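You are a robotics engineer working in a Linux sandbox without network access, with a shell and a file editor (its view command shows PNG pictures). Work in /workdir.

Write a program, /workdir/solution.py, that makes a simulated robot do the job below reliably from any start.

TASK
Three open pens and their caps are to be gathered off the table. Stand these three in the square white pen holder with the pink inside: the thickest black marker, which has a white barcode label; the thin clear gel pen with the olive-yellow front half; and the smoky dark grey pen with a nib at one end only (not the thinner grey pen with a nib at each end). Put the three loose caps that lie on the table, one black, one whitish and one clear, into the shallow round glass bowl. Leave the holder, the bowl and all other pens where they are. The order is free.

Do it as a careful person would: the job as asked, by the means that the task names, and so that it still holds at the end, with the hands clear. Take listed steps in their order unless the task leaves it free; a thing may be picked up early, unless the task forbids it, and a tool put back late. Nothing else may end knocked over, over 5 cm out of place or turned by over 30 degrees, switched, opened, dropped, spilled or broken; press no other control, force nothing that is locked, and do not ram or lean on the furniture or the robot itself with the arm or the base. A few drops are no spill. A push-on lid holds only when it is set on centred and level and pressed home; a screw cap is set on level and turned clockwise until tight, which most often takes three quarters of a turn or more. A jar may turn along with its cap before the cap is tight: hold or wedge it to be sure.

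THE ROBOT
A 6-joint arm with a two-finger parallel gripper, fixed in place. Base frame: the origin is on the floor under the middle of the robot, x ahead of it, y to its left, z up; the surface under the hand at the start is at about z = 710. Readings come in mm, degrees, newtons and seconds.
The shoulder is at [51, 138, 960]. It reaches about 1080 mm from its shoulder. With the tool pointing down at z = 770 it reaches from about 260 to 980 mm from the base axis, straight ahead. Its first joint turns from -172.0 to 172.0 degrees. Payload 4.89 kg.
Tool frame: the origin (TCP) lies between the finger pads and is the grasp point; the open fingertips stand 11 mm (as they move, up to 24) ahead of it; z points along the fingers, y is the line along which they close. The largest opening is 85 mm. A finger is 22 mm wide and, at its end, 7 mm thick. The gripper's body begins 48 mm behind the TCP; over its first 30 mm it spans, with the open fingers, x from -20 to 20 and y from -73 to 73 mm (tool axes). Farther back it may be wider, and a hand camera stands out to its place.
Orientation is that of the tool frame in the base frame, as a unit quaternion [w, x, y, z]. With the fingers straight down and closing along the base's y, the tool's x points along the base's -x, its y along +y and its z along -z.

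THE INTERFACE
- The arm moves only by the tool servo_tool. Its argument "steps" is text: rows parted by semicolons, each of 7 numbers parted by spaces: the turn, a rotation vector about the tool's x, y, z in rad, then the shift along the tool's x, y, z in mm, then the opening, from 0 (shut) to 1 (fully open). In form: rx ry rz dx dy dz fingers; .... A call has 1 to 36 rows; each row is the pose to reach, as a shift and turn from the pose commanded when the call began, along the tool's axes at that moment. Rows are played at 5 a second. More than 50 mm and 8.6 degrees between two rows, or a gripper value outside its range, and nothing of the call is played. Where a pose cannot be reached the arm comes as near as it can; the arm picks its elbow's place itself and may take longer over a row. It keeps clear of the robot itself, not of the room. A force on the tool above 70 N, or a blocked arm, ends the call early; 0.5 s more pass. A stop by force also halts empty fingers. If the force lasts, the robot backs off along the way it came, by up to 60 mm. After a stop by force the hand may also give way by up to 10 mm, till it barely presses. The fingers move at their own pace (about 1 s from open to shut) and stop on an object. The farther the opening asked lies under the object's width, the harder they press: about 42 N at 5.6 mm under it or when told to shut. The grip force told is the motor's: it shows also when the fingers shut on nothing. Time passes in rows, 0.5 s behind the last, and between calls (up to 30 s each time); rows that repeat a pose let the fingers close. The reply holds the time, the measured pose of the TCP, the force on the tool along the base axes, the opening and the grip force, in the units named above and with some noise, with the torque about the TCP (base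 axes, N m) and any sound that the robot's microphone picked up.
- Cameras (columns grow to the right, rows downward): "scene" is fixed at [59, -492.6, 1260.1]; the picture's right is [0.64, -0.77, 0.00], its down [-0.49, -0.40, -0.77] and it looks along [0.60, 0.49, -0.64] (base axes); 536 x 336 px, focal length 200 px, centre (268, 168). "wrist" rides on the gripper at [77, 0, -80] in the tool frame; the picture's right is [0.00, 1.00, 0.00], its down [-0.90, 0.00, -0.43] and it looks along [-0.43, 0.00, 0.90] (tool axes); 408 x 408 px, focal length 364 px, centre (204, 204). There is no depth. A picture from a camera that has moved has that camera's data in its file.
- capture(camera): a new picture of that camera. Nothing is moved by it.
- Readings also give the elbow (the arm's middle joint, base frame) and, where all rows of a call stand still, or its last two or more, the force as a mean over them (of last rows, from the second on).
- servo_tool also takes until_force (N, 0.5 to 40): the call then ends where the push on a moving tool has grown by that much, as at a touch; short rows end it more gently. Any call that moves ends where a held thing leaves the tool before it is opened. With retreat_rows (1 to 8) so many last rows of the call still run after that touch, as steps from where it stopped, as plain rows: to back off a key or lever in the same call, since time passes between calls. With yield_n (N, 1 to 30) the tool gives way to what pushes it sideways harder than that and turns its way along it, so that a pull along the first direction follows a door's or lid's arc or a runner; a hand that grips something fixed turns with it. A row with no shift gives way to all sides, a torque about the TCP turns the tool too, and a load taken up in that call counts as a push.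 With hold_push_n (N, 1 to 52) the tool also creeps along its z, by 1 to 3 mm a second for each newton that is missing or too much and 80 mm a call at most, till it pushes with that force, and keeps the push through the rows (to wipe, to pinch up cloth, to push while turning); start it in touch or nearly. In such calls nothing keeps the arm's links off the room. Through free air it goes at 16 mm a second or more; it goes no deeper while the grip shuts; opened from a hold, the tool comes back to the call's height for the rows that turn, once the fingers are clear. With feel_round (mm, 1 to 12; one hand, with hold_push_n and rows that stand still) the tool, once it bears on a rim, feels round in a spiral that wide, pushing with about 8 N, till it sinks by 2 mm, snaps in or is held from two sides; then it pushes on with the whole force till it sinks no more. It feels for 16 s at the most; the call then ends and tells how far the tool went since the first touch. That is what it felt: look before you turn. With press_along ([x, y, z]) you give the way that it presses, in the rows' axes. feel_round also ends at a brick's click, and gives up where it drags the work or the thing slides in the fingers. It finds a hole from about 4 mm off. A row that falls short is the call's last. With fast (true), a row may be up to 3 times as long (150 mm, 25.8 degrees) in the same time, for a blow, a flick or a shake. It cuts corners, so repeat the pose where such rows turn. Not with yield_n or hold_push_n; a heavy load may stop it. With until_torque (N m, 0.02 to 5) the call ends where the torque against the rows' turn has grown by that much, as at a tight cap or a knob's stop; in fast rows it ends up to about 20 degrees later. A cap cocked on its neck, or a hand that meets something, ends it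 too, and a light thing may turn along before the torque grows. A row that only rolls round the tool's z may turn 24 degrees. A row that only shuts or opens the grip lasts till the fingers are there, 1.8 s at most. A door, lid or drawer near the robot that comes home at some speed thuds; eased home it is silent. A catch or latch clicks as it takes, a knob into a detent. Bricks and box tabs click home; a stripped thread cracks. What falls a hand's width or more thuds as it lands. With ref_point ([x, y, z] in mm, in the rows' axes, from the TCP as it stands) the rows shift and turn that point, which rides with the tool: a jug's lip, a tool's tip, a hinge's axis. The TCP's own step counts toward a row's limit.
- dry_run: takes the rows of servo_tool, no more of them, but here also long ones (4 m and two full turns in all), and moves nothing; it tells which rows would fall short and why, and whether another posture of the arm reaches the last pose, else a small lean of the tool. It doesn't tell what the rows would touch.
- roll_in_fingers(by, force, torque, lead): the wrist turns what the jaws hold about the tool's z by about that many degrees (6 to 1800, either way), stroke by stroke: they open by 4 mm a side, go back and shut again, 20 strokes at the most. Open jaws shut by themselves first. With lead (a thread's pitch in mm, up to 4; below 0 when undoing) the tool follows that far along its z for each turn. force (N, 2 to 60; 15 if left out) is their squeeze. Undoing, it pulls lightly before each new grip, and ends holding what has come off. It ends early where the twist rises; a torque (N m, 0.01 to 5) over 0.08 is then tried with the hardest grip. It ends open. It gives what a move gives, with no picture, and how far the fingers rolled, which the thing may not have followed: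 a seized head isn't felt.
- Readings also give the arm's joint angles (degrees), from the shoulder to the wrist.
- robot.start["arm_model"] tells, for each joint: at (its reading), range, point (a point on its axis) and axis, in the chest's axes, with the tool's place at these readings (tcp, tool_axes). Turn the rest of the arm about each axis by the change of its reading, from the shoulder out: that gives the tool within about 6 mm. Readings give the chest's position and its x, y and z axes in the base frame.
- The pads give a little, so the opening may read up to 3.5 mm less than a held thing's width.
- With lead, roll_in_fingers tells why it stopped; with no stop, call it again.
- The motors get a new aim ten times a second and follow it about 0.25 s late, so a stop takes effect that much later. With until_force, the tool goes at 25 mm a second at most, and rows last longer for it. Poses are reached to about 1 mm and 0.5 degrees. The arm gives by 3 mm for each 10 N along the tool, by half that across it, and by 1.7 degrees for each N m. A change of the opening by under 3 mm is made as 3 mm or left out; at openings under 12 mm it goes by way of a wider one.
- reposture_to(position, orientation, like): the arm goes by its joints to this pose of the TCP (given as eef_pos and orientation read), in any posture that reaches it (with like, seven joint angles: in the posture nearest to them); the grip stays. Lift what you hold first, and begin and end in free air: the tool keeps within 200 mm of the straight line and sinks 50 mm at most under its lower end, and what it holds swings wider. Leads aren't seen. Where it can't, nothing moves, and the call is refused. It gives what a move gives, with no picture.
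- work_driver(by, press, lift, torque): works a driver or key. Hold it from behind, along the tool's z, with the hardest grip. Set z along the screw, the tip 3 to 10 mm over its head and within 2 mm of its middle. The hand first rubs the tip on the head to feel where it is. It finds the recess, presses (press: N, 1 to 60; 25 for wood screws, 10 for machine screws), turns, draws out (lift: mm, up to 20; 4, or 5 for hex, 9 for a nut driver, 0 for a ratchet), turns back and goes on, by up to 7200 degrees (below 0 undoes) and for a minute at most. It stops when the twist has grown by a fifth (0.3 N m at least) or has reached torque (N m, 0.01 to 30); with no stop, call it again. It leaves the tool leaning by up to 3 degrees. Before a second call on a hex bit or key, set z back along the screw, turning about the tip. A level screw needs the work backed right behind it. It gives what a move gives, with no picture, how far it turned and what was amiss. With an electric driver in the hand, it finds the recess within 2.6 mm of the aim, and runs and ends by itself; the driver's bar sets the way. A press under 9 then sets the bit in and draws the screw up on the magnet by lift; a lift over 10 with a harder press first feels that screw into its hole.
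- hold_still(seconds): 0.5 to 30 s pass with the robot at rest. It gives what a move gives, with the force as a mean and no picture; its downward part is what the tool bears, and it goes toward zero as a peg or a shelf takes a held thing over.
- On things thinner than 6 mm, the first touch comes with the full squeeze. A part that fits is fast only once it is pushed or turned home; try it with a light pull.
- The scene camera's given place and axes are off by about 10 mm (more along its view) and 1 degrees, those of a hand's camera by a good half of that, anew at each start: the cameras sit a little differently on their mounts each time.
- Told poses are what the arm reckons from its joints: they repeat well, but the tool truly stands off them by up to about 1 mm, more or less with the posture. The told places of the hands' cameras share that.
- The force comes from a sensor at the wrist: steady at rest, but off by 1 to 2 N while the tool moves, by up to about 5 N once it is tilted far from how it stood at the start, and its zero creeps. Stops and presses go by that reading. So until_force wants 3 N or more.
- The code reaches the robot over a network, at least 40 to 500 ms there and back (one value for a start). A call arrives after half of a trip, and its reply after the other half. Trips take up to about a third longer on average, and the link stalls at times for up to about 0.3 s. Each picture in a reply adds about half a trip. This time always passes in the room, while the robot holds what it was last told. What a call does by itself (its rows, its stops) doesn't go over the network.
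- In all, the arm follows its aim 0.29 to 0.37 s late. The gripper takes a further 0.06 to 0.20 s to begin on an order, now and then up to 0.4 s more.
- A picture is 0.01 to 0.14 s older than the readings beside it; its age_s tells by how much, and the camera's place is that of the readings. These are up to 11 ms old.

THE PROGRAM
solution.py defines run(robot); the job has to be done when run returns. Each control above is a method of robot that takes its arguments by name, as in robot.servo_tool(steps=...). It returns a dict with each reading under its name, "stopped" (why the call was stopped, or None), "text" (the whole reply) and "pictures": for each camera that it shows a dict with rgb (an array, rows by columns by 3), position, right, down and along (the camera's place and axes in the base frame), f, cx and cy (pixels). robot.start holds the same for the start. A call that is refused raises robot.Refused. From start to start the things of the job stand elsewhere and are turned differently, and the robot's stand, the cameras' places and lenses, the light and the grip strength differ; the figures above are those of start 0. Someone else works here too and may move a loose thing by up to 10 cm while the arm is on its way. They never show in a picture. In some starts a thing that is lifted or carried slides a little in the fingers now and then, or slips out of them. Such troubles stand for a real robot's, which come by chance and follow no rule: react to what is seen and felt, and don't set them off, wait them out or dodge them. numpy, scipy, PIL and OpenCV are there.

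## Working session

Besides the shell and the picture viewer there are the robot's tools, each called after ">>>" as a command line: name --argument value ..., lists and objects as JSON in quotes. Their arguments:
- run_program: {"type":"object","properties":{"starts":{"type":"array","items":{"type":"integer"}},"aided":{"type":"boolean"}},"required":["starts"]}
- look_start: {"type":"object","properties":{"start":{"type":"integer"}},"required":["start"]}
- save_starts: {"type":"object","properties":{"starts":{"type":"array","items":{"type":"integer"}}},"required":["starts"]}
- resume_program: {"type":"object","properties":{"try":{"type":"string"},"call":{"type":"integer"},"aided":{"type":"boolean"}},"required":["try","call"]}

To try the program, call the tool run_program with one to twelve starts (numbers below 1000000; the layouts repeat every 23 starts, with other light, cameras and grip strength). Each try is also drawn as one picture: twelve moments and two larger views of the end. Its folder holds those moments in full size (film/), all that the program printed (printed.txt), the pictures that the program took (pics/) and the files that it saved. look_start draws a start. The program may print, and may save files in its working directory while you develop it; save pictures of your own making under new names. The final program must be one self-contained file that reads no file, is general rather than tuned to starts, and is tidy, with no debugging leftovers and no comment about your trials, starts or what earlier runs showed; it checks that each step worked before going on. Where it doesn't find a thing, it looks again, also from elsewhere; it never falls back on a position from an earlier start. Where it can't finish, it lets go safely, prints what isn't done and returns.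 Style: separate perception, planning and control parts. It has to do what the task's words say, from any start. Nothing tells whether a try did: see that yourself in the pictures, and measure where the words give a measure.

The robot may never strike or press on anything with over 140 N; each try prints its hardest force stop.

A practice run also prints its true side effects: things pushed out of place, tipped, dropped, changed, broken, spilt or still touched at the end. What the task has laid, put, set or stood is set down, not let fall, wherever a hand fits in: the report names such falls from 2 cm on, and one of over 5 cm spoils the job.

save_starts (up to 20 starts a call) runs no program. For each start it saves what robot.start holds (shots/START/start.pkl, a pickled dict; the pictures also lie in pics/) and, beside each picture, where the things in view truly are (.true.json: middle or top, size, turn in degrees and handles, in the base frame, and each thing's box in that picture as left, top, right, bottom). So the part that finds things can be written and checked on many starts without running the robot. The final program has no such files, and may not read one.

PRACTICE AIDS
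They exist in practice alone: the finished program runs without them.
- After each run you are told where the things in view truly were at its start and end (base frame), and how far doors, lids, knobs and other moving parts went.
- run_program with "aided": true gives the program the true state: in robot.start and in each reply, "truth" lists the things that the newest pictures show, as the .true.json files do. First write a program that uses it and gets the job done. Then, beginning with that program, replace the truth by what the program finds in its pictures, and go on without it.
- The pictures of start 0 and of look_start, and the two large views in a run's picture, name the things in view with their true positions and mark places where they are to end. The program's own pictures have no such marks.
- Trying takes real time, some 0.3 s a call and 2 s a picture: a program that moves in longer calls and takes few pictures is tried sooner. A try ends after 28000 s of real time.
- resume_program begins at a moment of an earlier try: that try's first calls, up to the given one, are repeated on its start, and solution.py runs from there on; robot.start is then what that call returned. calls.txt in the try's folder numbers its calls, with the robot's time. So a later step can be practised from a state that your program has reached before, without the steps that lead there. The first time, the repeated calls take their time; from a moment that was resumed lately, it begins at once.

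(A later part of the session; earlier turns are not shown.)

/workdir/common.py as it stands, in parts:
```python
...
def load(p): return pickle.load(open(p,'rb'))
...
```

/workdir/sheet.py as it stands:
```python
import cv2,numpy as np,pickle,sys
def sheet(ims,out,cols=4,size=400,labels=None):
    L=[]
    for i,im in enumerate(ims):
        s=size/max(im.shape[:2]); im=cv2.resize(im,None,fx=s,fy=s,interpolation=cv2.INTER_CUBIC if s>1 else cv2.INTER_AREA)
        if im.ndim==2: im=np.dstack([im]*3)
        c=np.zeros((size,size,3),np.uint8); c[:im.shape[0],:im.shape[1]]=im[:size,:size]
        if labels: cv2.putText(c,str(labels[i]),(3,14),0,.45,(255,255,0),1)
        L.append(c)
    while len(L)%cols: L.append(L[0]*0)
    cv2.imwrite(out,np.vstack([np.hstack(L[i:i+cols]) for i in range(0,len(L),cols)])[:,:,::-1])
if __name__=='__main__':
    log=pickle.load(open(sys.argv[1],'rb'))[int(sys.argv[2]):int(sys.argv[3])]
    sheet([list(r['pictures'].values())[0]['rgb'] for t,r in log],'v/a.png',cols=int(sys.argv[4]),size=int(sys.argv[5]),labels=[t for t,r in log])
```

>>> run_program --starts '[300,301,302,303,304,305,306,307,308,309,310,311]' --aided false

```text
start 300: the program ran to its end; ended at 591 s after 265 calls; force stops 0; side effects: none; picture: runs/023_start300/film.png
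truly, at the start (base frame, mm): thick black marker middle [632.0, -97.0, 718.0], turned -97.0 degrees; pen holder middle [915.0, -58.0, 761.0], turned -120.0 degrees; thick marker cap middle [642.0, -388.0, 717.0], turned -125.0 degrees; frosted glass bowl middle [305.0, -476.0, 730.0], turned -175.0 degrees; grey rollerball pen middle [634.0, -35.0, 715.0], turned -92.0 degrees; rollerball cap middle [604.0, -392.0, 715.0], turned 12.0 degrees; olive gel pen middle [633.0, -71.0, 714.0], turned -94.0 degrees; olive gel pen cap middle [750.0, -436.0, 714.0], turned 81.0 degrees; short grey twin marker cap middle [560.0, -277.0, 721.0], turned 92.0 degrees; short red twin marker cap middle [558.0, -270.0, 714.0], turned 92.0 degrees; white gel pen middle [586.0, -244.0, 714.0], turned -90.0 degrees; broad pen nib middle [576.0, -134.0, 714.0], turned to 0.0 degrees (shut 0.0, open 2.0); frosted gel pen middle [600.0, -220.0, 714.0], turned -97.0 degrees; blue gel pen middle [590.0, -286.0, 719.0], turned -89.0 degrees; short fine liner cap middle [556.0, -299.0, 714.0], turned 90.0 degrees; red gel pen middle [592.0, -280.0, 714.0], turned -88.0 degrees
truly, at the end (base frame, mm): thick black marker middle [938.0, -53.0, 774.0], turned 64.0 degrees; pen holder middle [915.0, -58.0, 761.0], turned -120.0 degrees; thick marker cap middle [299.0, -501.0, 725.0], turned -38.0 degrees; frosted glass bowl middle [305.0, -476.0, 730.0], turned -175.0 degrees; rollerball cap middle [292.0, -468.0, 725.0], turned -127.0 degrees; olive gel pen cap middle [328.0, -465.0, 722.0], turned 142.0 degrees; grey twin marker middle [624.0, -274.0, 721.0], turned -88.0 degrees; black charcoal pencil middle [608.0, -259.0, 714.0], turned -88.0 degrees; grey twin-tip pen middle [637.0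, -145.0, 714.0], turned -100.0 degrees; black sign pen middle [657.0, -162.0, 715.0], turned -99.0 degrees
truly, parts that move: broad pen nib turns from 0 (shut) to 2 (open) degrees: 0 at the start, 0 to 0 on the way, 0 at the end; album cover turns from 0 (shut) to 178 (open) degrees: -0 at the start, -0 to -0 on the way, -0 at the end; pen button slides from 0 (shut) to 5 (open) mm: -0 at the start, -0 to -0 on the way, -0 at the end
smoky grey pen: the fingers did not get it
smoky grey pen: it slipped out of the fingers
olive gel pen: it slipped out of the fingers
All three pens stand in the holder and all three caps lie in the bowl.

start 301: the program ran to its end; ended at 545 s after 231 calls; force stops 0; side effects: none; picture: runs/023_start301/film.png
truly, at the start (base frame, mm): thick black marker middle [582.0, -47.0, 718.0], turned -97.0 degrees; pen holder middle [856.0, 8.0, 761.0], turned 156.0 degrees; thick marker cap middle [592.0, -337.0, 717.0], turned -125.0 degrees; frosted glass bowl middle [393.0, -595.0, 730.0], turned -9.0 degrees; grey rollerball pen middle [584.0, 15.0, 715.0], turned -92.0 degrees; olive gel pen middle [583.0, -21.0, 714.0], turned -94.0 degrees; sponge middle [520.0, 290.0, 726.0]; dried-out brown marker middle [637.0, 346.0, 717.0], turned -90.0 degrees
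truly, at the end (base frame, mm): thick marker cap middle [395.0, -619.0, 725.0], turned -18.0 degrees; frosted glass bowl middle [393.0, -595.0, 730.0], turned -9.0 degrees; rollerball cap middle [378.0, -589.0, 723.0], turned 163.0 degrees; olive gel pen cap middle [412.0, -573.0, 722.0], turned 163.0 degrees; black twin marker middle [572.0, -268.0, 714.0], turned -90.0 degrees; dark sketching pencil middle [569.0, -241.0, 714.0], turned -90.0 degrees; black charcoal pencil middle [558.0, -209.0, 714.0], turned -88.0 degrees; scribble pad middle [525.0, -835.0, 715.0], turned -94.0 degrees; phone stand middle [702.0, -773.0, 747.0], turned -114.0 degrees
truly, parts that move: broad pen nib turns from 0 (shut) to 2 (open) degrees: 0 at the start, 0 to 0 on the way, 0 at the end; album cover turns from 0 (shut) to 178 (open) degrees: -0 at the start, -0 to -0 on the way, -0 at the end; pen button slides from 0 (shut) to 5 (open) mm: -0 at the start, -0 to -0 on the way, -0 at the end
smoky grey pen: it slipped out of the fingers
All three pens stand in the holder and all three caps lie in the bowl.

start 302: the program ran to its end; ended at 588 s after 227 calls; force stops 0; side effects: none; picture: runs/023_start302/film.png
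truly, at the start (base frame, mm): thick black marker middle [632.0, -97.0, 718.0], turned -97.0 degrees; pen holder middle [938.0, -65.0, 761.0], turned -161.0 degrees; thick marker cap middle [642.0, -387.0, 717.0], turned -125.0 degrees; frosted glass bowl middle [462.0, -636.0, 730.0], turned 23.0 degrees; grey rollerball pen middle [634.0, -35.0, 715.0], turned -92.0 degrees; olive gel pen middle [633.0, -71.0, 714.0], turned -94.0 degrees; sponge middle [570.0, 240.0, 726.0]
truly, at the end (base frame, mm): thick black marker middle [949.0, -44.0, 774.0], turned 114.0 degrees; pen holder middle [938.0, -65.0, 761.0], turned -161.0 degrees; thick marker cap middle [464.0, -661.0, 725.0], turned -17.0 degrees; frosted glass bowl middle [462.0, -636.0, 730.0], turned 23.0 degrees; rollerball cap middle [447.0, -633.0, 723.0], turned 164.0 degrees; olive gel pen cap middle [479.0, -614.0, 722.0], turned 164.0 degrees; black gel pen middle [598.0, -308.0, 714.0], turned -90.0 degrees; black twin marker middle [622.0, -318.0, 714.0], turned -90.0 degrees; blue gel pen middle [590.0, -286.0, 719.0], turned -89.0 degrees; grey twin marker middle [624.0, -274.0, 721.0], turned -88.0 degrees; red twin marker middle [623.0, -268.0, 715.0], turned -88.0 degrees; black charcoal pencil middle [608.0, -259.0, 714.0], turned -88.0 degrees; white gel pen middle [586.0, -244.0, 714.0], turned -90.0 degrees; scribble pad middle [575.0, -885.0, 715.0], turned -94.0 degrees; frosted gel pen middle [600.0, -219.0, 714.0], turned -97.0 degrees; phone stand middle [752.0, -823.0, 747.0], turned -114.0 degrees
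truly, parts that move: broad pen nib turns from 0 (shut) to 2 (open) degrees: 0 at the start, 0 to 0 on the way, 0 at the end; album cover turns from 0 (shut) to 178 (open) degrees: -0 at the start, -0 to -0 on the way, -0 at the end; pen button slides from 0 (shut) to 5 (open) mm: -0 at the start, -0 to -0 on the way, -0 at the end; third album page turns from 0 (shut) to 152 (open) degrees: -0 at the start, -0 to -0 on the way, -0 at the end
All three pens stand in the holder and all three caps lie in the bowl.

start 303: the program ran to its end; ended at 513 s after 242 calls; force stops 0; side effects: none; picture: runs/023_start303/film.png
truly, at the start (base frame, mm): thick black marker middle [632.0, -97.0, 718.0], turned -97.0 degrees; pen holder middle [961.0, -84.0, 761.0], turned -168.0 degrees; thick marker cap middle [642.0, -388.0, 717.0], turned -125.0 degrees; frosted glass bowl middle [354.0, -586.0, 730.0], turned -49.0 degrees; grey rollerball pen middle [634.0, -35.0, 715.0], turned -92.0 degrees; rollerball cap middle [604.0, -392.0, 715.0], turned 12.0 degrees; olive gel pen middle [633.0, -71.0, 714.0], turned -94.0 degrees; short grey twin marker cap middle [560.0, -277.0, 721.0], turned 92.0 degrees; short red twin marker cap middle [558.0, -270.0, 714.0], turned 92.0 degrees; white gel pen middle [586.0, -244.0, 714.0], turned -90.0 degrees; short fine liner cap middle [556.0, -299.0, 714.0], turned 90.0 degrees; blue gel pen middle [590.0, -286.0, 719.0], turned -89.0 degrees; broad pen nib middle [576.0, -134.0, 714.0], turned to 0.0 degrees (shut 0.0, open 2.0); frosted gel pen middle [600.0, -220.0, 714.0], turned -97.0 degrees; short black twin marker cap middle [558.0, -319.0, 714.0], turned 90.0 degrees; red gel pen middle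 [592.0, -280.0, 714.0], turned -88.0 degrees
truly, at the end (base frame, mm): thick black marker middle [976.0, -55.0, 775.0], turned 117.0 degrees; pen holder middle [964.0, -76.0, 761.0], turned -160.0 degrees; thick marker cap middle [353.0, -615.0, 725.0], turned -27.0 degrees; frosted glass bowl middle [354.0, -586.0, 730.0], turned -49.0 degrees; grey rollerball pen middle [990.0, -89.0, 772.0], turned 96.0 degrees; rollerball cap middle [339.0, -581.0, 723.0], turned 154.0 degrees; olive gel pen cap middle [375.0, -574.0, 722.0], turned 154.0 degrees; black gel pen middle [598.0, -308.0, 714.0], turned -90.0 degrees; blue gel pen middle [590.0, -286.0, 719.0], turned -89.0 degrees; black twin marker middle [622.0, -319.0, 714.0], turned -90.0 degrees; grey twin marker middle [624.0, -274.0, 721.0], turned -88.0 degrees; black charcoal pencil middle [608.0, -259.0, 714.0], turned -88.0 degrees; red twin marker middle [622.0, -268.0, 715.0], turned -88.0 degrees; frosted gel pen middle [600.0, -220.0, 714.0], turned -97.0 degrees
truly, parts that move: broad pen nib turns from 0 (shut) to 2 (open) degrees: 0 at the start, 0 to 0 on the way, 0 at the end; album cover turns from 0 (shut) to 178 (open) degrees: -0 at the start, -0 to -0 on the way, -0 at the end; third album page turns from 0 (shut) to 152 (open) degrees: -0 at the start, -0 to -0 on the way, -0 at the end
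black marker: it slipped out of the fingers
All three pens stand in the holder and all three caps lie in the bowl.

start 304: the program ran to its end; ended at 534 s after 248 calls; force stops 0; side effects: none; picture: runs/023_start304/film.png
truly, at the start (base frame, mm): thick black marker middle [632.0, -97.0, 718.0], turned -97.0 degrees; pen holder middle [898.0, -36.0, 761.0], turned -171.0 degrees; thick marker cap middle [642.0, -388.0, 717.0], turned -125.0 degrees; frosted glass bowl middle [412.0, -412.0, 730.0], turned 92.0 degrees; grey rollerball pen middle [634.0, -35.0, 715.0], turned -92.0 degrees; rollerball cap middle [604.0, -392.0, 715.0], turned 12.0 degrees; olive gel pen middle [633.0, -71.0, 714.0], turned -94.0 degrees; sponge middle [570.0, 240.0, 726.0]; long double marker cap middle [602.0, -117.0, 716.0], turned 81.0 degrees; broad pen nib middle [576.0, -134.0, 714.0], turned to 0.0 degrees (shut 0.0, open 2.0); dried-out brown marker middle [687.0, 296.0, 717.0], turned -90.0 degrees; black brush pen middle [673.0, -116.0, 715.0], turned -98.0 degrees; black double marker middle [667.0, -128.0, 715.0], turned -99.0 degrees; peach gel pen middle [646.0, -135.0, 715.0], turned -99.0 degrees; grey twin-tip pen middle [637.0, -145.0, 714.0], turned -100.0 degrees; black sign pen middle [657.0, -162.0, 715.0], turned -99.0 degrees
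truly, at the end (base frame, mm): thick black marker middle [913.0, -18.0, 774.0], turned 106.0 degrees; pen holder middle [898.0, -36.0, 761.0], turned -171.0 degrees; thick marker cap middle [410.0, -437.0, 725.0], turned -31.0 degrees; frosted glass bowl middle [412.0, -412.0, 730.0], turned 92.0 degrees; rollerball cap middle [400.0, -404.0, 723.0], turned 150.0 degrees; olive gel pen cap middle [436.0, -394.0, 722.0], turned 150.0 degrees; short black twin marker cap middle [558.0, -319.0, 714.0], turned 90.0 degrees; short grey twin marker cap middle [560.0, -277.0, 721.0], turned 92.0 degrees; short fine liner cap middle [556.0, -299.0, 714.0], turned 90.0 degrees; short red twin marker cap middle [558.0, -270.0, 714.0], turned 92.0 degrees; blue gel pen middle [590.0, -286.0, 719.0], turned -89.0 degrees; black gel pen middle [598.0, -308.0, 714.0], turned -90.0 degrees; red gel pen middle [592.0, -280.0, 714.0], turned -88.0 degrees; white gel pen middle [586.0, -244.0, 714.0], turned -90.0 degrees; black twin marker middle [622.0, -319.0, 714.0], turned -90.0 degrees; black fine liner middle [621.0, -299.0, 714.0], turned -90.0 degrees
truly, parts that move: broad pen nib turns from 0 (shut) to 2 (open) degrees: 0 at the start, 0 to 0 on the way, 0 at the end; album cover turns from 0 (shut) to 178 (open) degrees: -0 at the start, -0 to -0 on the way, -0 at the end; pen button slides from 0 (shut) to 5 (open) mm: -0 at the start, -0 to -0 on the way, -0 at the end
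clear cap: it slipped out of the fingers
All three pens stand in the holder and all three caps lie in the bowl.

start 305: the program ran to its end; ended at 508 s after 226 calls; force stops 0; side effects: none; picture: runs/023_start305/film.png
truly, at the start (base frame, mm): thick black marker middle [582.0, -97.0, 718.0], turned -97.0 degrees; pen holder middle [931.0, -61.0, 761.0], turned 137.0 degrees; thick marker cap middle [592.0, -387.0, 717.0], turned -125.0 degrees; frosted glass bowl middle [275.0, -411.0, 730.0], turned -90.0 degrees; grey rollerball pen middle [584.0, -35.0, 715.0], turned -92.0 degrees; rollerball cap middle [554.0, -392.0, 715.0], turned 12.0 degrees; olive gel pen middle [583.0, -71.0, 714.0], turned -94.0 degrees; olive gel pen cap middle [700.0, -436.0, 714.0], turned 81.0 degrees
truly, at the end (base frame, mm): thick black marker middle [954.0, -59.0, 774.0], turned 53.0 degrees; pen holder middle [931.0, -61.0, 761.0], turned 137.0 degrees; thick marker cap middle [268.0, -434.0, 725.0], turned -42.0 degrees; frosted glass bowl middle [275.0, -411.0, 730.0], turned -90.0 degrees; rollerball cap middle [263.0, -401.0, 723.0], turned 139.0 degrees; olive gel pen cap middle [300.0, -400.0, 722.0], turned 139.0 degrees; short black twin marker cap middle [508.0, -318.0, 714.0], turned 90.0 degrees; short fine liner cap middle [506.0, -299.0, 714.0], turned 90.0 degrees; blue gel pen middle [540.0, -286.0, 719.0], turned -89.0 degrees; black gel pen middle [548.0, -308.0, 714.0], turned -90.0 degrees; red gel pen middle [543.0, -280.0, 714.0], turned -88.0 degrees; black twin marker middle [572.0, -318.0, 714.0], turned -90.0 degrees; black charcoal pencil middle [558.0, -259.0, 714.0], turned -88.0 degrees; grey twin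 marker middle [574.0, -274.0, 721.0], turned -88.0 degrees; frosted gel pen middle [550.0, -219.0, 714.0], turned -97.0 degrees; grey twin-tip pen middle [587.0, -144.0, 714.0], turned -100.0 degrees
truly, parts that move: broad pen nib turns from 0 (shut) to 2 (open) degrees: 0 at the start, 0 to 0 on the way, 0 at the end; album cover turns from 0 (shut) to 178 (open) degrees: -0 at the start, -0 to -0 on the way, -0 at the end; pen button slides from 0 (shut) to 5 (open) mm: -0 at the start, -0 to -0 on the way, -0 at the end
All three pens stand in the holder and all three caps lie in the bowl.

start 306: the program ran to its end; ended at 475 s after 214 calls; force stops 0; side effects: none; picture: runs/023_start306/film.png
truly, at the start (base frame, mm): thick black marker middle [582.0, -97.0, 718.0], turned -97.0 degrees; pen holder middle [885.0, -100.0, 761.0], turned 40.0 degrees; thick marker cap middle [592.0, -387.0, 717.0], turned -125.0 degrees; frosted glass bowl middle [286.0, -606.0, 730.0], turned -180.0 degrees; grey rollerball pen middle [584.0, -35.0, 715.0], turned -92.0 degrees; rollerball cap middle [554.0, -392.0, 715.0], turned 12.0 degrees; olive gel pen middle [583.0, -71.0, 714.0], turned -94.0 degrees; olive gel pen cap middle [700.0, -436.0, 714.0], turned 81.0 degrees; short grey twin marker cap middle [510.0, -276.0, 721.0], turned 92.0 degrees; short black twin marker cap middle [508.0, -318.0, 714.0], turned 90.0 degrees; short fine liner cap middle [506.0, -299.0, 714.0], turned 90.0 degrees; short red twin marker cap middle [508.0, -270.0, 714.0], turned 92.0 degrees; blue gel pen middle [540.0, -286.0, 719.0], turned -89.0 degrees; black gel pen middle [548.0, -308.0, 714.0], turned -90.0 degrees; red gel pen middle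 [543.0, -280.0, 714.0], turned -88.0 degrees; white gel pen middle [536.0, -244.0, 714.0], turned -90.0 degrees
truly, at the end (base frame, mm): thick marker cap middle [284.0, -628.0, 725.0], turned -29.0 degrees; frosted glass bowl middle [286.0, -606.0, 730.0], turned -180.0 degrees; rollerball cap middle [272.0, -597.0, 723.0], turned 155.0 degrees; olive gel pen cap middle [308.0, -590.0, 722.0], turned 151.0 degrees
truly, parts that move: broad pen nib turns from 0 (shut) to 2 (open) degrees: 0 at the start, 0 to 0 on the way, 0 at the end; album cover turns from 0 (shut) to 178 (open) degrees: -0 at the start, -0 to -0 on the way, -0 at the end; pen button slides from 0 (shut) to 5 (open) mm: -0 at the start, -0 to -0 on the way, -0 at the end; left table drawer slides from 0 (shut) to 280 (open) mm: -0 at the start, -0 to -0 on the way, -0 at the end
All three pens stand in the holder and all three caps lie in the bowl.

start 307: the program ran to its end; ended at 578 s after 224 calls; force stops 0; side effects: none; picture: runs/023_start307/film.png
truly, at the start (base frame, mm): thick black marker middle [582.0, -97.0, 718.0], turned -97.0 degrees; pen holder middle [755.0, -68.0, 761.0], turned 165.0 degrees; thick marker cap middle [592.0, -387.0, 717.0], turned -125.0 degrees; frosted glass bowl middle [366.0, -668.0, 730.0], turned -116.0 degrees; grey rollerball pen middle [584.0, -35.0, 715.0], turned -92.0 degrees; rollerball cap middle [554.0, -392.0, 715.0], turned 12.0 degrees; olive gel pen middle [583.0, -71.0, 714.0], turned -94.0 degrees; olive gel pen cap middle [700.0, -436.0, 714.0], turned 81.0 degrees
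truly, at the end (base frame, mm): thick black marker middle [775.0, -57.0, 774.0], turned 82.0 degrees; pen holder middle [755.0, -68.0, 761.0], turned 165.0 degrees; thick marker cap middle [368.0, -693.0, 725.0], turned -19.0 degrees; frosted glass bowl middle [366.0, -668.0, 730.0], turned -116.0 degrees; grey rollerball pen middle [770.0, -93.0, 772.0], turned 64.0 degrees; rollerball cap middle [352.0, -663.0, 723.0], turned 163.0 degrees; olive gel pen cap middle [384.0, -649.0, 722.0], turned 161.0 degrees; black gel pen middle [548.0, -308.0, 714.0], turned -90.0 degrees; black twin marker middle [572.0, -318.0, 714.0], turned -90.0 degrees; scribble pad middle [525.0, -885.0, 715.0], turned -94.0 degrees; blue gel pen middle [540.0, -286.0, 719.0], turned -89.0 degrees; grey twin marker middle [574.0, -274.0, 721.0], turned -88.0 degrees; red twin marker middle [573.0, -268.0, 715.0], turned -88.0 degrees; black charcoal pencil middle [558.0, -259.0, 714.0], turned -88.0 degrees; white gel pen middle [536.0, -244.0, 714.0], turned -90.0 degrees; phone stand middle [702.0, -823.0, 747.0], turned -114.0 degrees
truly, parts that move: broad pen nib turns from 0 (shut) to 2 (open) degrees: 0 at the start, 0 to 0 on the way, 0 at the end; album cover turns from 0 (shut) to 178 (open) degrees: -0 at the start, -0 to -0 on the way, -0 at the end; pen button slides from 0 (shut) to 5 (open) mm: -0 at the start, -0 to -0 on the way, -0 at the end
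All three pens stand in the holder and all three caps lie in the bowl.

start 308: the program ran to its end; ended at 503 s after 230 calls; force stops 0; side effects: none; picture: runs/023_start308/film.png
truly, at the start (base frame, mm): thick black marker middle [632.0, -47.0, 718.0], turned -97.0 degrees; pen holder middle [776.0, -158.0, 761.0], turned 174.0 degrees; thick marker cap middle [642.0, -337.0, 717.0], turned -125.0 degrees; frosted glass bowl middle [308.0, -410.0, 730.0], turned -13.0 degrees; grey rollerball pen middle [634.0, 15.0, 715.0], turned -92.0 degrees; rollerball cap middle [604.0, -342.0, 715.0], turned 12.0 degrees; olive gel pen middle [633.0, -21.0, 714.0], turned -94.0 degrees; olive gel pen cap middle [750.0, -386.0, 714.0], turned 81.0 degrees
truly, at the end (base frame, mm): thick black marker middle [794.0, -145.0, 774.0], turned 88.0 degrees; pen holder middle [776.0, -158.0, 761.0], turned 174.0 degrees; thick marker cap middle [301.0, -434.0, 725.0], turned -40.0 degrees; frosted glass bowl middle [308.0, -410.0, 730.0], turned -13.0 degrees; rollerball cap middle [294.0, -400.0, 723.0], turned 142.0 degrees; olive gel pen cap middle [332.0, -397.0, 722.0], turned 142.0 degrees; grey twin marker middle [624.0, -224.0, 721.0], turned -88.0 degrees; black charcoal pencil middle [608.0, -209.0, 714.0], turned -88.0 degrees; frosted gel pen middle [600.0, -169.0, 714.0], turned -97.0 degrees; long double marker cap middle [602.0, -67.0, 716.0], turned 81.0 degrees; grey twin-tip pen middle [637.0, -94.0, 714.0], turned -100.0 degrees; black sign pen middle [657.0, -111.0, 715.0], turned -99.0 degrees; peach gel pen middle [646.0, -85.0, 715.0], turned -99.0 degrees
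truly, parts that move: broad pen nib turns from 0 (shut) to 2 (open) degrees: 0 at the start, 0 to 0 on the way, 0 at the end; album cover turns from 0 (shut) to 178 (open) degrees: -0 at the start, -0 to -0 on the way, -0 at the end
All three pens stand in the holder and all three caps lie in the bowl.

start 309: the program ran to its end; ended at 561 s after 238 calls; force stops 0; side effects: none; picture: runs/023_start309/film.png
truly, at the start (base frame, mm): thick black marker middle [632.0, -97.0, 718.0], turned -97.0 degrees; pen holder middle [801.0, -155.0, 761.0], turned 153.0 degrees; thick marker cap middle [642.0, -388.0, 717.0], turned -125.0 degrees; frosted glass bowl middle [420.0, -604.0, 730.0], turned 9.0 degrees; grey rollerball pen middle [634.0, -35.0, 715.0], turned -92.0 degrees; rollerball cap middle [604.0, -392.0, 715.0], turned 12.0 degrees; olive gel pen middle [633.0, -71.0, 714.0], turned -94.0 degrees; olive gel pen cap middle [750.0, -436.0, 714.0], turned 81.0 degrees; short grey twin marker cap middle [560.0, -277.0, 721.0], turned 92.0 degrees; short red twin marker cap middle [558.0, -270.0, 714.0], turned 92.0 degrees; short fine liner cap middle [556.0, -299.0, 714.0], turned 90.0 degrees; short black twin marker cap middle [558.0, -319.0, 714.0], turned 90.0 degrees
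truly, at the end (base frame, mm): thick black marker middle [823.0, -148.0, 774.0], turned 70.0 degrees; pen holder middle [801.0, -155.0, 761.0], turned 153.0 degrees; thick marker cap middle [420.0, -630.0, 725.0], turned -21.0 degrees; frosted glass bowl middle [420.0, -604.0, 730.0], turned 9.0 degrees; grey rollerball pen middle [809.0, -183.0, 772.0], turned 121.0 degrees; rollerball cap middle [407.0, -600.0, 723.0], turned 160.0 degrees; olive gel pen cap middle [438.0, -586.0, 722.0], turned 160.0 degrees; black gel pen middle [598.0, -308.0, 714.0], turned -90.0 degrees; black twin marker middle [622.0, -319.0, 714.0], turned -90.0 degrees; blue gel pen middle [590.0, -286.0, 719.0], turned -89.0 degrees; grey twin marker middle [624.0, -274.0, 721.0], turned -88.0 degrees; red twin marker middle [622.0, -268.0, 715.0], turned -88.0 degrees; black charcoal pencil middle [608.0, -259.0, 714.0], turned -88.0 degrees; white gel pen middle [586.0, -244.0, 714.0], turned -90.0 degrees; long grey twin marker cap middle [663.0, -273.0, 722.0], turned -88.0 degrees; frosted gel pen middle [600.0, -220.0, 714.0], turned -97.0 degrees
truly, parts that move: broad pen nib turns from 0 (shut) to 2 (open) degrees: 0 at the start, 0 to 0 on the way, 0 at the end; album cover turns from 0 (shut) to 178 (open) degrees: -0 at the start, -0 to -0 on the way, -0 at the end
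smoky grey pen: the fingers did not get it
All three pens stand in the holder and all three caps lie in the bowl.

start 310: the program ran to its end; ended at 566 s after 241 calls; force stops 0; side effects: none; picture: runs/023_start310/film.png
truly, at the start (base frame, mm): thick black marker middle [632.0, -97.0, 718.0], turned -97.0 degrees; pen holder middle [1008.0, -75.0, 761.0], turned 16.0 degrees; thick marker cap middle [642.0, -388.0, 717.0], turned -125.0 degrees; frosted glass bowl middle [395.0, -695.0, 730.0], turned 19.0 degrees; grey rollerball pen middle [634.0, -35.0, 715.0], turned -92.0 degrees; rollerball cap middle [604.0, -392.0, 715.0], turned 12.0 degrees; olive gel pen middle [633.0, -71.0, 714.0], turned -94.0 degrees; olive gel pen cap middle [750.0, -436.0, 714.0], turned 81.0 degrees
truly, at the end (base frame, mm): thick black marker middle [1020.0, -55.0, 775.0], turned 105.0 degrees; pen holder middle [1008.0, -75.0, 761.0], turned 16.0 degrees; thick marker cap middle [396.0, -721.0, 725.0], turned -21.0 degrees; frosted glass bowl middle [395.0, -695.0, 730.0], turned 19.0 degrees; rollerball cap middle [380.0, -689.0, 723.0], turned 160.0 degrees; olive gel pen cap middle [414.0, -677.0, 722.0], turned 160.0 degrees; scribble pad middle [575.0, -885.0, 715.0], turned -94.0 degrees; phone stand middle [752.0, -824.0, 747.0], turned -114.0 degrees
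truly, parts that move: broad pen nib turns from 0 (shut) to 2 (open) degrees: 0 at the start, 0 to 0 on the way, 0 at the end; album cover turns from 0 (shut) to 178 (open) degrees: -0 at the start, -0 to -0 on the way, -0 at the end
All three pens stand in the holder and all three caps lie in the bowl.

start 311: the program ran to its end; ended at 530 s after 256 calls; force stops 0; side effects: none; picture: runs/023_start311/film.png
truly, at the start (base frame, mm): thick black marker middle [632.0, -97.0, 718.0], turned -97.0 degrees; pen holder middle [794.0, -91.0, 761.0], turned 75.0 degrees; thick marker cap middle [642.0, -387.0, 717.0], turned -125.0 degrees; frosted glass bowl middle [327.0, -299.0, 730.0], turned -166.0 degrees; grey rollerball pen middle [634.0, -35.0, 715.0], turned -92.0 degrees; rollerball cap middle [604.0, -392.0, 715.0], turned 12.0 degrees; olive gel pen middle [633.0, -71.0, 714.0], turned -94.0 degrees; sponge middle [570.0, 240.0, 726.0]
truly, at the end (base frame, mm): thick black marker middle [815.0, -80.0, 774.0], turned 81.0 degrees; pen holder middle [794.0, -91.0, 761.0], turned 75.0 degrees; thick marker cap middle [316.0, -321.0, 725.0], turned -50.0 degrees; frosted glass bowl middle [327.0, -299.0, 730.0], turned -166.0 degrees; rollerball cap middle [316.0, -287.0, 725.0], turned -140.0 degrees; olive gel pen cap middle [352.0, -292.0, 722.0], turned 130.0 degrees; white gel pen middle [586.0, -244.0, 714.0], turned -90.0 degrees; blue gel pen middle [590.0, -286.0, 719.0], turned -89.0 degrees; frosted gel pen middle [600.0, -219.0, 714.0], turned -97.0 degrees; black gel pen middle [598.0, -308.0, 714.0], turned -90.0 degrees; black charcoal pencil middle [608.0, -259.0, 714.0], turned -88.0 degrees; grey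 twin marker middle [624.0, -274.0, 721.0], turned -88.0 degrees; dark sketching pencil middle [619.0, -291.0, 714.0], turned -90.0 degrees; black fine liner middle [621.0, -299.0, 714.0], turned -90.0 degrees; black twin marker middle [622.0, -318.0, 714.0], turned -90.0 degrees; grey twin-tip pen middle [637.0, -144.0, 714.0], turned -100.0 degrees
truly, parts that move: broad pen nib turns from 0 (shut) to 2 (open) degrees: 0 at the start, 0 to 0 on the way, 0 at the end; album cover turns from 0 (shut) to 178 (open) degrees: -0 at the start, -0 to -0 on the way, -0 at the end; pen button slides from 0 (shut) to 5 (open) mm: -0 at the start, -0 to -0 on the way, -0 at the end
olive gel pen: it slipped out of the fingers
All three pens stand in the holder and all three caps lie in the bowl.
```

```bash
cd /workdir && ls runs/023_start300 runs/023_start300/film && ls runs/023_start300/pics | tail -30 | tr '\n' ' ' && cat runs/023_start300/pics/$(ls runs/023_start300/pics | grep json | tail -1) | head -40; sed -n 1,40p common.py; tail -30 runs/023_start300/calls.txt | cut -c1-150
```

```text
runs/023_start300:
calls.txt
film
film.png
pics
printed.txt
solution.py

runs/023_start300/film:
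00_0s.png
01_28s.png
02_60s.png
03_82s.png
04_116s.png
05_157s.png
06_205s.png
07_256s.png
08_335s.png
09_394s.png
10_491s.png
11_591s.png
217_wrist.json 217_wrist.png 225_wrist.json 225_wrist.png 229_wrist.json 229_wrist.png 234_wrist.json 234_wrist.png 237_wrist.json 237_wrist.png 248_wrist.json 248_wrist.png 255_wrist.json 255_wrist.png 259_wrist.json 259_wrist.png 262_wrist.json 262_wrist.png 272_wrist.json 272_wrist.png 279_wrist.json 279_wrist.png 283_wrist.json 283_wrist.png 287_wrist.json 287_wrist.png 298_wrist.json 298_wrist.png 305_wrist.json 305_wrist.png {"position": [333.9, -439.1, 981.6], "right": [-0.7929, 0.6094, -0.001], "down": [0.6094, 0.7929, 0.0066], "along": [0.0048, 0.0047, -1.0], "f": 364.0, "cx": 204.0, "cy": 204.0, "age_s": 0.025}import numpy as np,pickle,glob,cv2
from scipy.spatial.transform import Rotation as Rot
from sheet import sheet
def load(p): return pickle.load(open(p,'rb'))
def pose(r):
    w,x,y,z=r['orientation']
    return np.array(r['eef_pos'],float), Rot.from_quat([x,y,z,w]).as_matrix()
def camR(p):
    R=np.array([p['right'],p['down'],p['along']]).T
    return Rot.from_matrix(R).as_matrix()
236 528.0 s servo_tool
237 531.3 s servo_tool
238 533.3 s servo_tool
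239 535.5 s servo_tool
240 535.7 s capture
241 538.2 s dry_run
242 542.6 s servo_tool
243 544.6 s servo_tool
244 544.8 s capture
245 545.3 s dry_run
246 547.3 s servo_tool
247 547.5 s capture
248 549.7 s servo_tool
249 555.3 s servo_tool
250 556.9 s servo_tool
251 558.8 s servo_tool
252 561.4 s servo_tool
253 561.6 s dry_run
254 564.0 s servo_tool
255 566.3 s servo_tool
256 570.9 s servo_tool
257 572.6 s servo_tool
258 572.7 s capture
259 575.5 s servo_tool
260 581.2 s servo_tool
261 583.0 s servo_tool
262 586.3 s servo_tool
263 588.5 s servo_tool
264 588.7 s capture
265 590.6 s servo_tool
```

View /workdir/runs/023_start300/film.png

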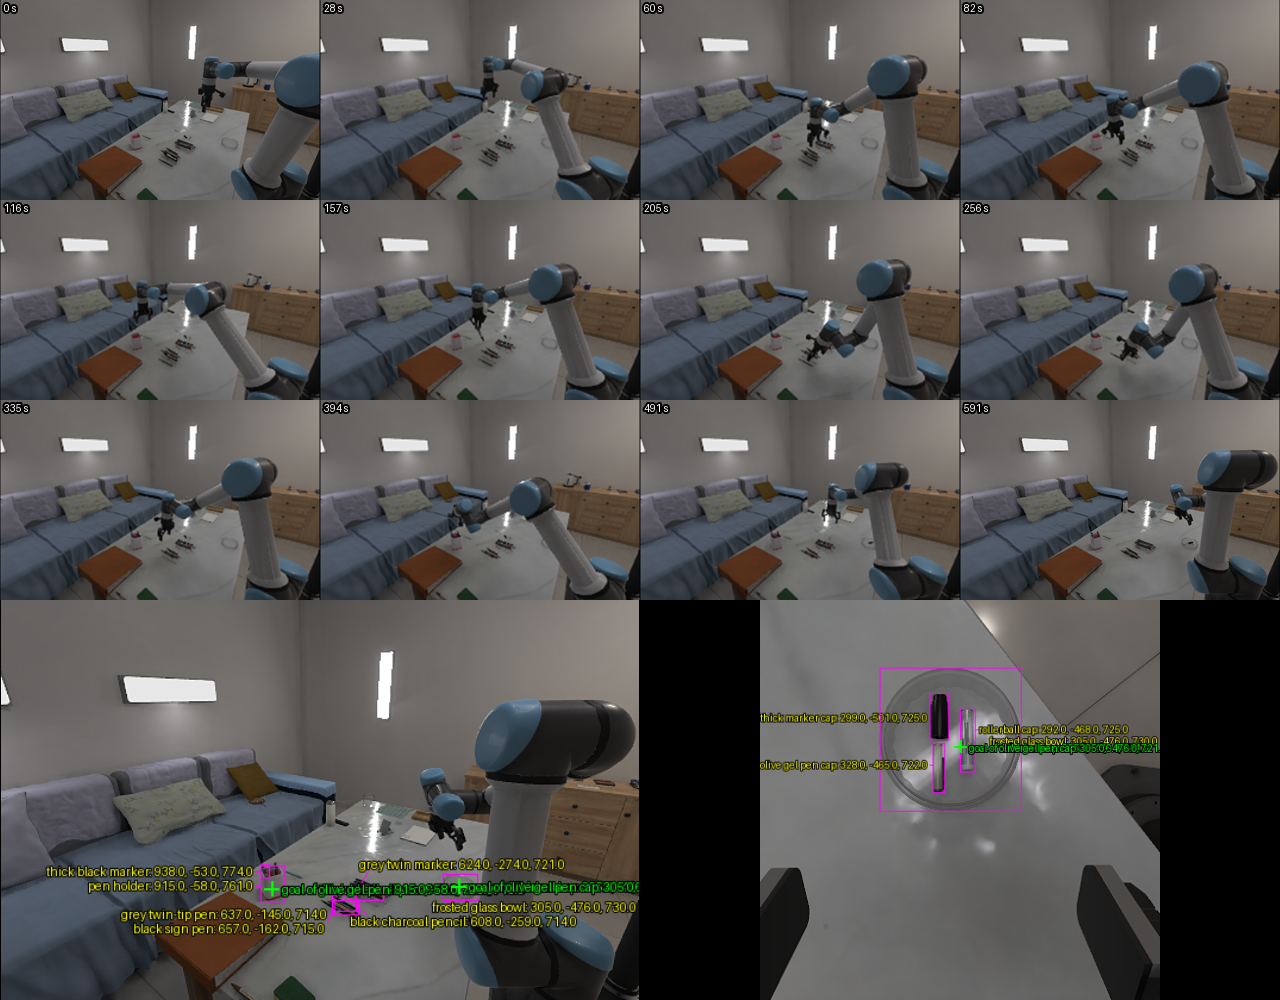

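```bash
cd /workdir && cat > endsheet.py <<'E'
import sys,glob,json,numpy as np,cv2
def crop(png,js,pt,half):
    c=json.load(open(js)); A=np.array([c['right'],c['down'],c['along']]); l=A@(np.array(pt)-c['position'])
    if l[2]<50 or l[2]>330: return None
    u,v=c['f']*l[:2]/l[2]+(c['cx'],c['cy'])
    if not(40<u<368 and 40<v<368): return None
    im=cv2.imread(png); h=int(half*c['f']/l[2])
    M=np.float32([[160/h,0,160-u*160/h],[0,160/h,160-v*160/h]])
    im=cv2.warpAffine(im,M,(320,320),flags=cv2.INTER_CUBIC)
    return np.uint8(np.clip(im*(215/np.percentile(im,97)),0,255))
def last(d,pt,half):
    for js in sorted(glob.glob(d+'/pics/*_wrist.json'))[::-1]:
        im=crop(js[:-5]+'.png',js,pt,half)
        if im is not None:
            cv2.putText(im,d.split('start')[1]+' #'+js.split('/')[-1][:3],(4,16),0,.55,(0,255,255),2); return im
    return np.zeros((320,320,3),np.uint8)
def make(run,items,z,half,out):
    ims=[last(f'runs/{run}_start{s}',(x,y,z),half) for s,(x,y) in items.items()]
    while len(ims)%4: ims.append(np.zeros_like(ims[0]))
    cv2.imwrite(out,np.vstack([np.hstack(ims[i:i+4]) for i in range(0,len(ims),4)]))
if __name__=='__main__':
    H={300:(915,-58),301:(856,8),302:(938,-65),303:(964,-76),304:(898,-36),305:(931,-61),306:(885,-100),307:(755,-68),308:(776,-158),309:(801,-155),310:(1008,-75),311:(794,-91)}
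    B={300:(305,-476),301:(393,-595),302:(462,-636),303:(354,-586),304:(412,-412),305:(275,-411),306:(286,-606),307:(366,-668),308:(308,-410),309:(420,-604),310:(395,-695),311:(327,-299)}
    make('023',H,810,65,'v/holders.png'); make('023',B,725,70,'v/bowls.png')
E
python3 endsheet.py
```

```text
(no output)
```

View /workdir/v/holders.png

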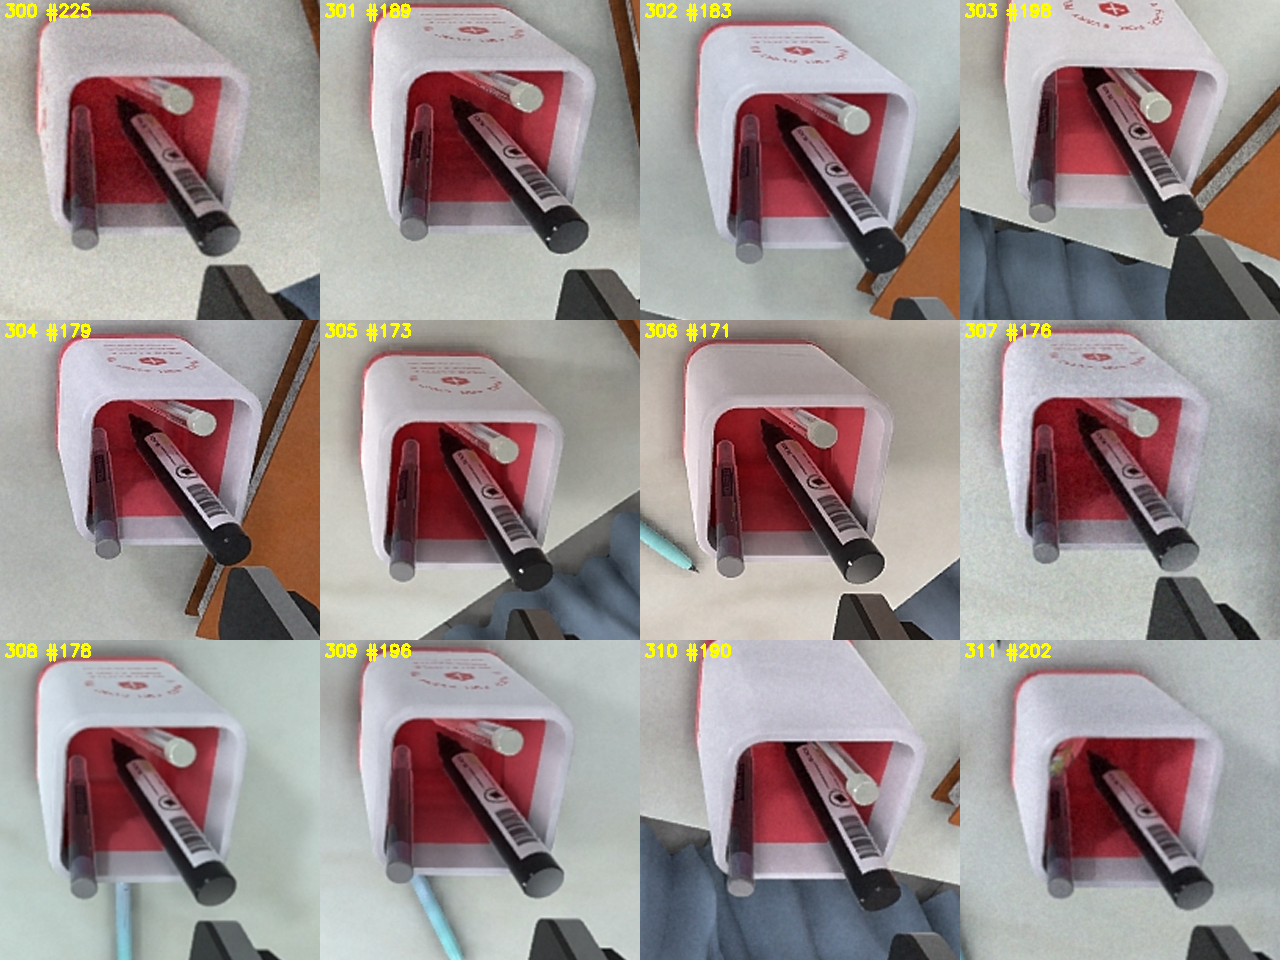

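View /workdir/v/bowls.png

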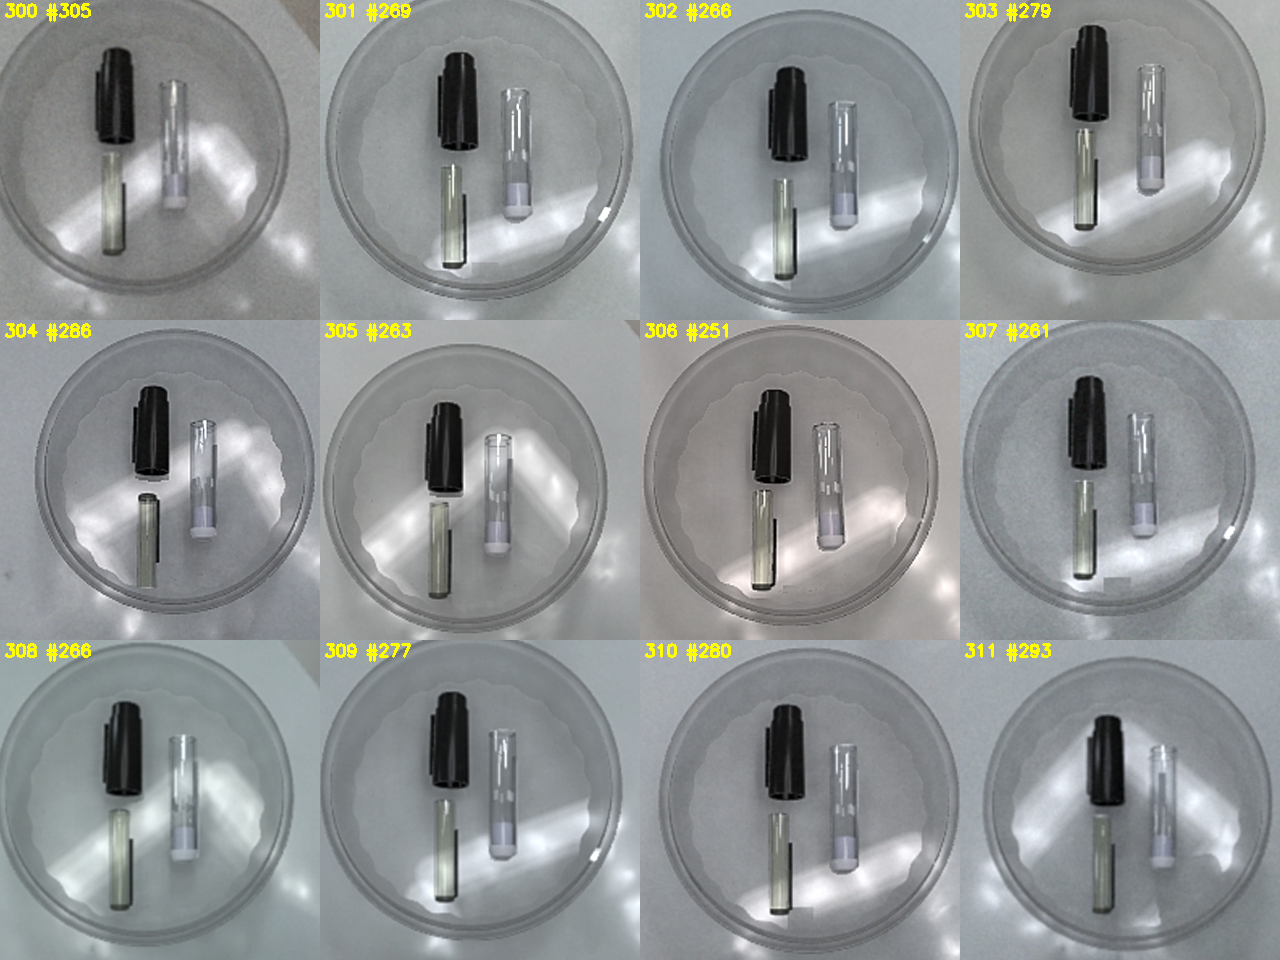

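```bash
cd /workdir && ls runs/023_start311/pics/*png | tr '\n' ' ' | sed 's#runs/023_start311/pics/##g'; python3 - <<'E'
import glob,cv2,numpy as np
fs=[f for f in sorted(glob.glob('runs/023_start311/pics/*_wrist.png')) if 145<=int(f.split('/')[-1][:3])<=210]
ims=[]
for f in fs:
    im=cv2.imread(f); im=np.uint8(np.clip(im*(215/np.percentile(im,97)),0,255))
    cv2.putText(im,f.split('/')[-1][:3],(4,16),0,.6,(0,255,255),2); ims.append(im)
while len(ims)%4: ims.append(np.zeros_like(ims[0]))
cv2.imwrite('v/a.png',np.vstack([np.hstack(ims[i:i+4]) for i in range(0,len(ims),4)]))
E
```

```text
000_scene.png 000_wrist.png 001_wrist.png 004_wrist.png 008_wrist.png 011_wrist.png 015_wrist.png 018_wrist.png 022_wrist.png 025_wrist.png 029_wrist.png 032_wrist.png 038_wrist.png 044_wrist.png 049_wrist.png 054_wrist.png 059_wrist.png 065_wrist.png 072_wrist.png 078_wrist.png 082_wrist.png 096_wrist.png 100_wrist.png 107_wrist.png 112_wrist.png 116_wrist.png 129_wrist.png 133_wrist.png 140_wrist.png 144_wrist.png 149_wrist.png 160_wrist.png 168_wrist.png 174_wrist.png 182_wrist.png 192_wrist.png 196_wrist.png 202_wrist.png 208_wrist.png 214_wrist.png 218_wrist.png 231_wrist.png 238_wrist.png 243_wrist.png 246_wrist.png 257_wrist.png 265_wrist.png 271_wrist.png 274_wrist.png 286_wrist.png 293_wrist.png 
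```

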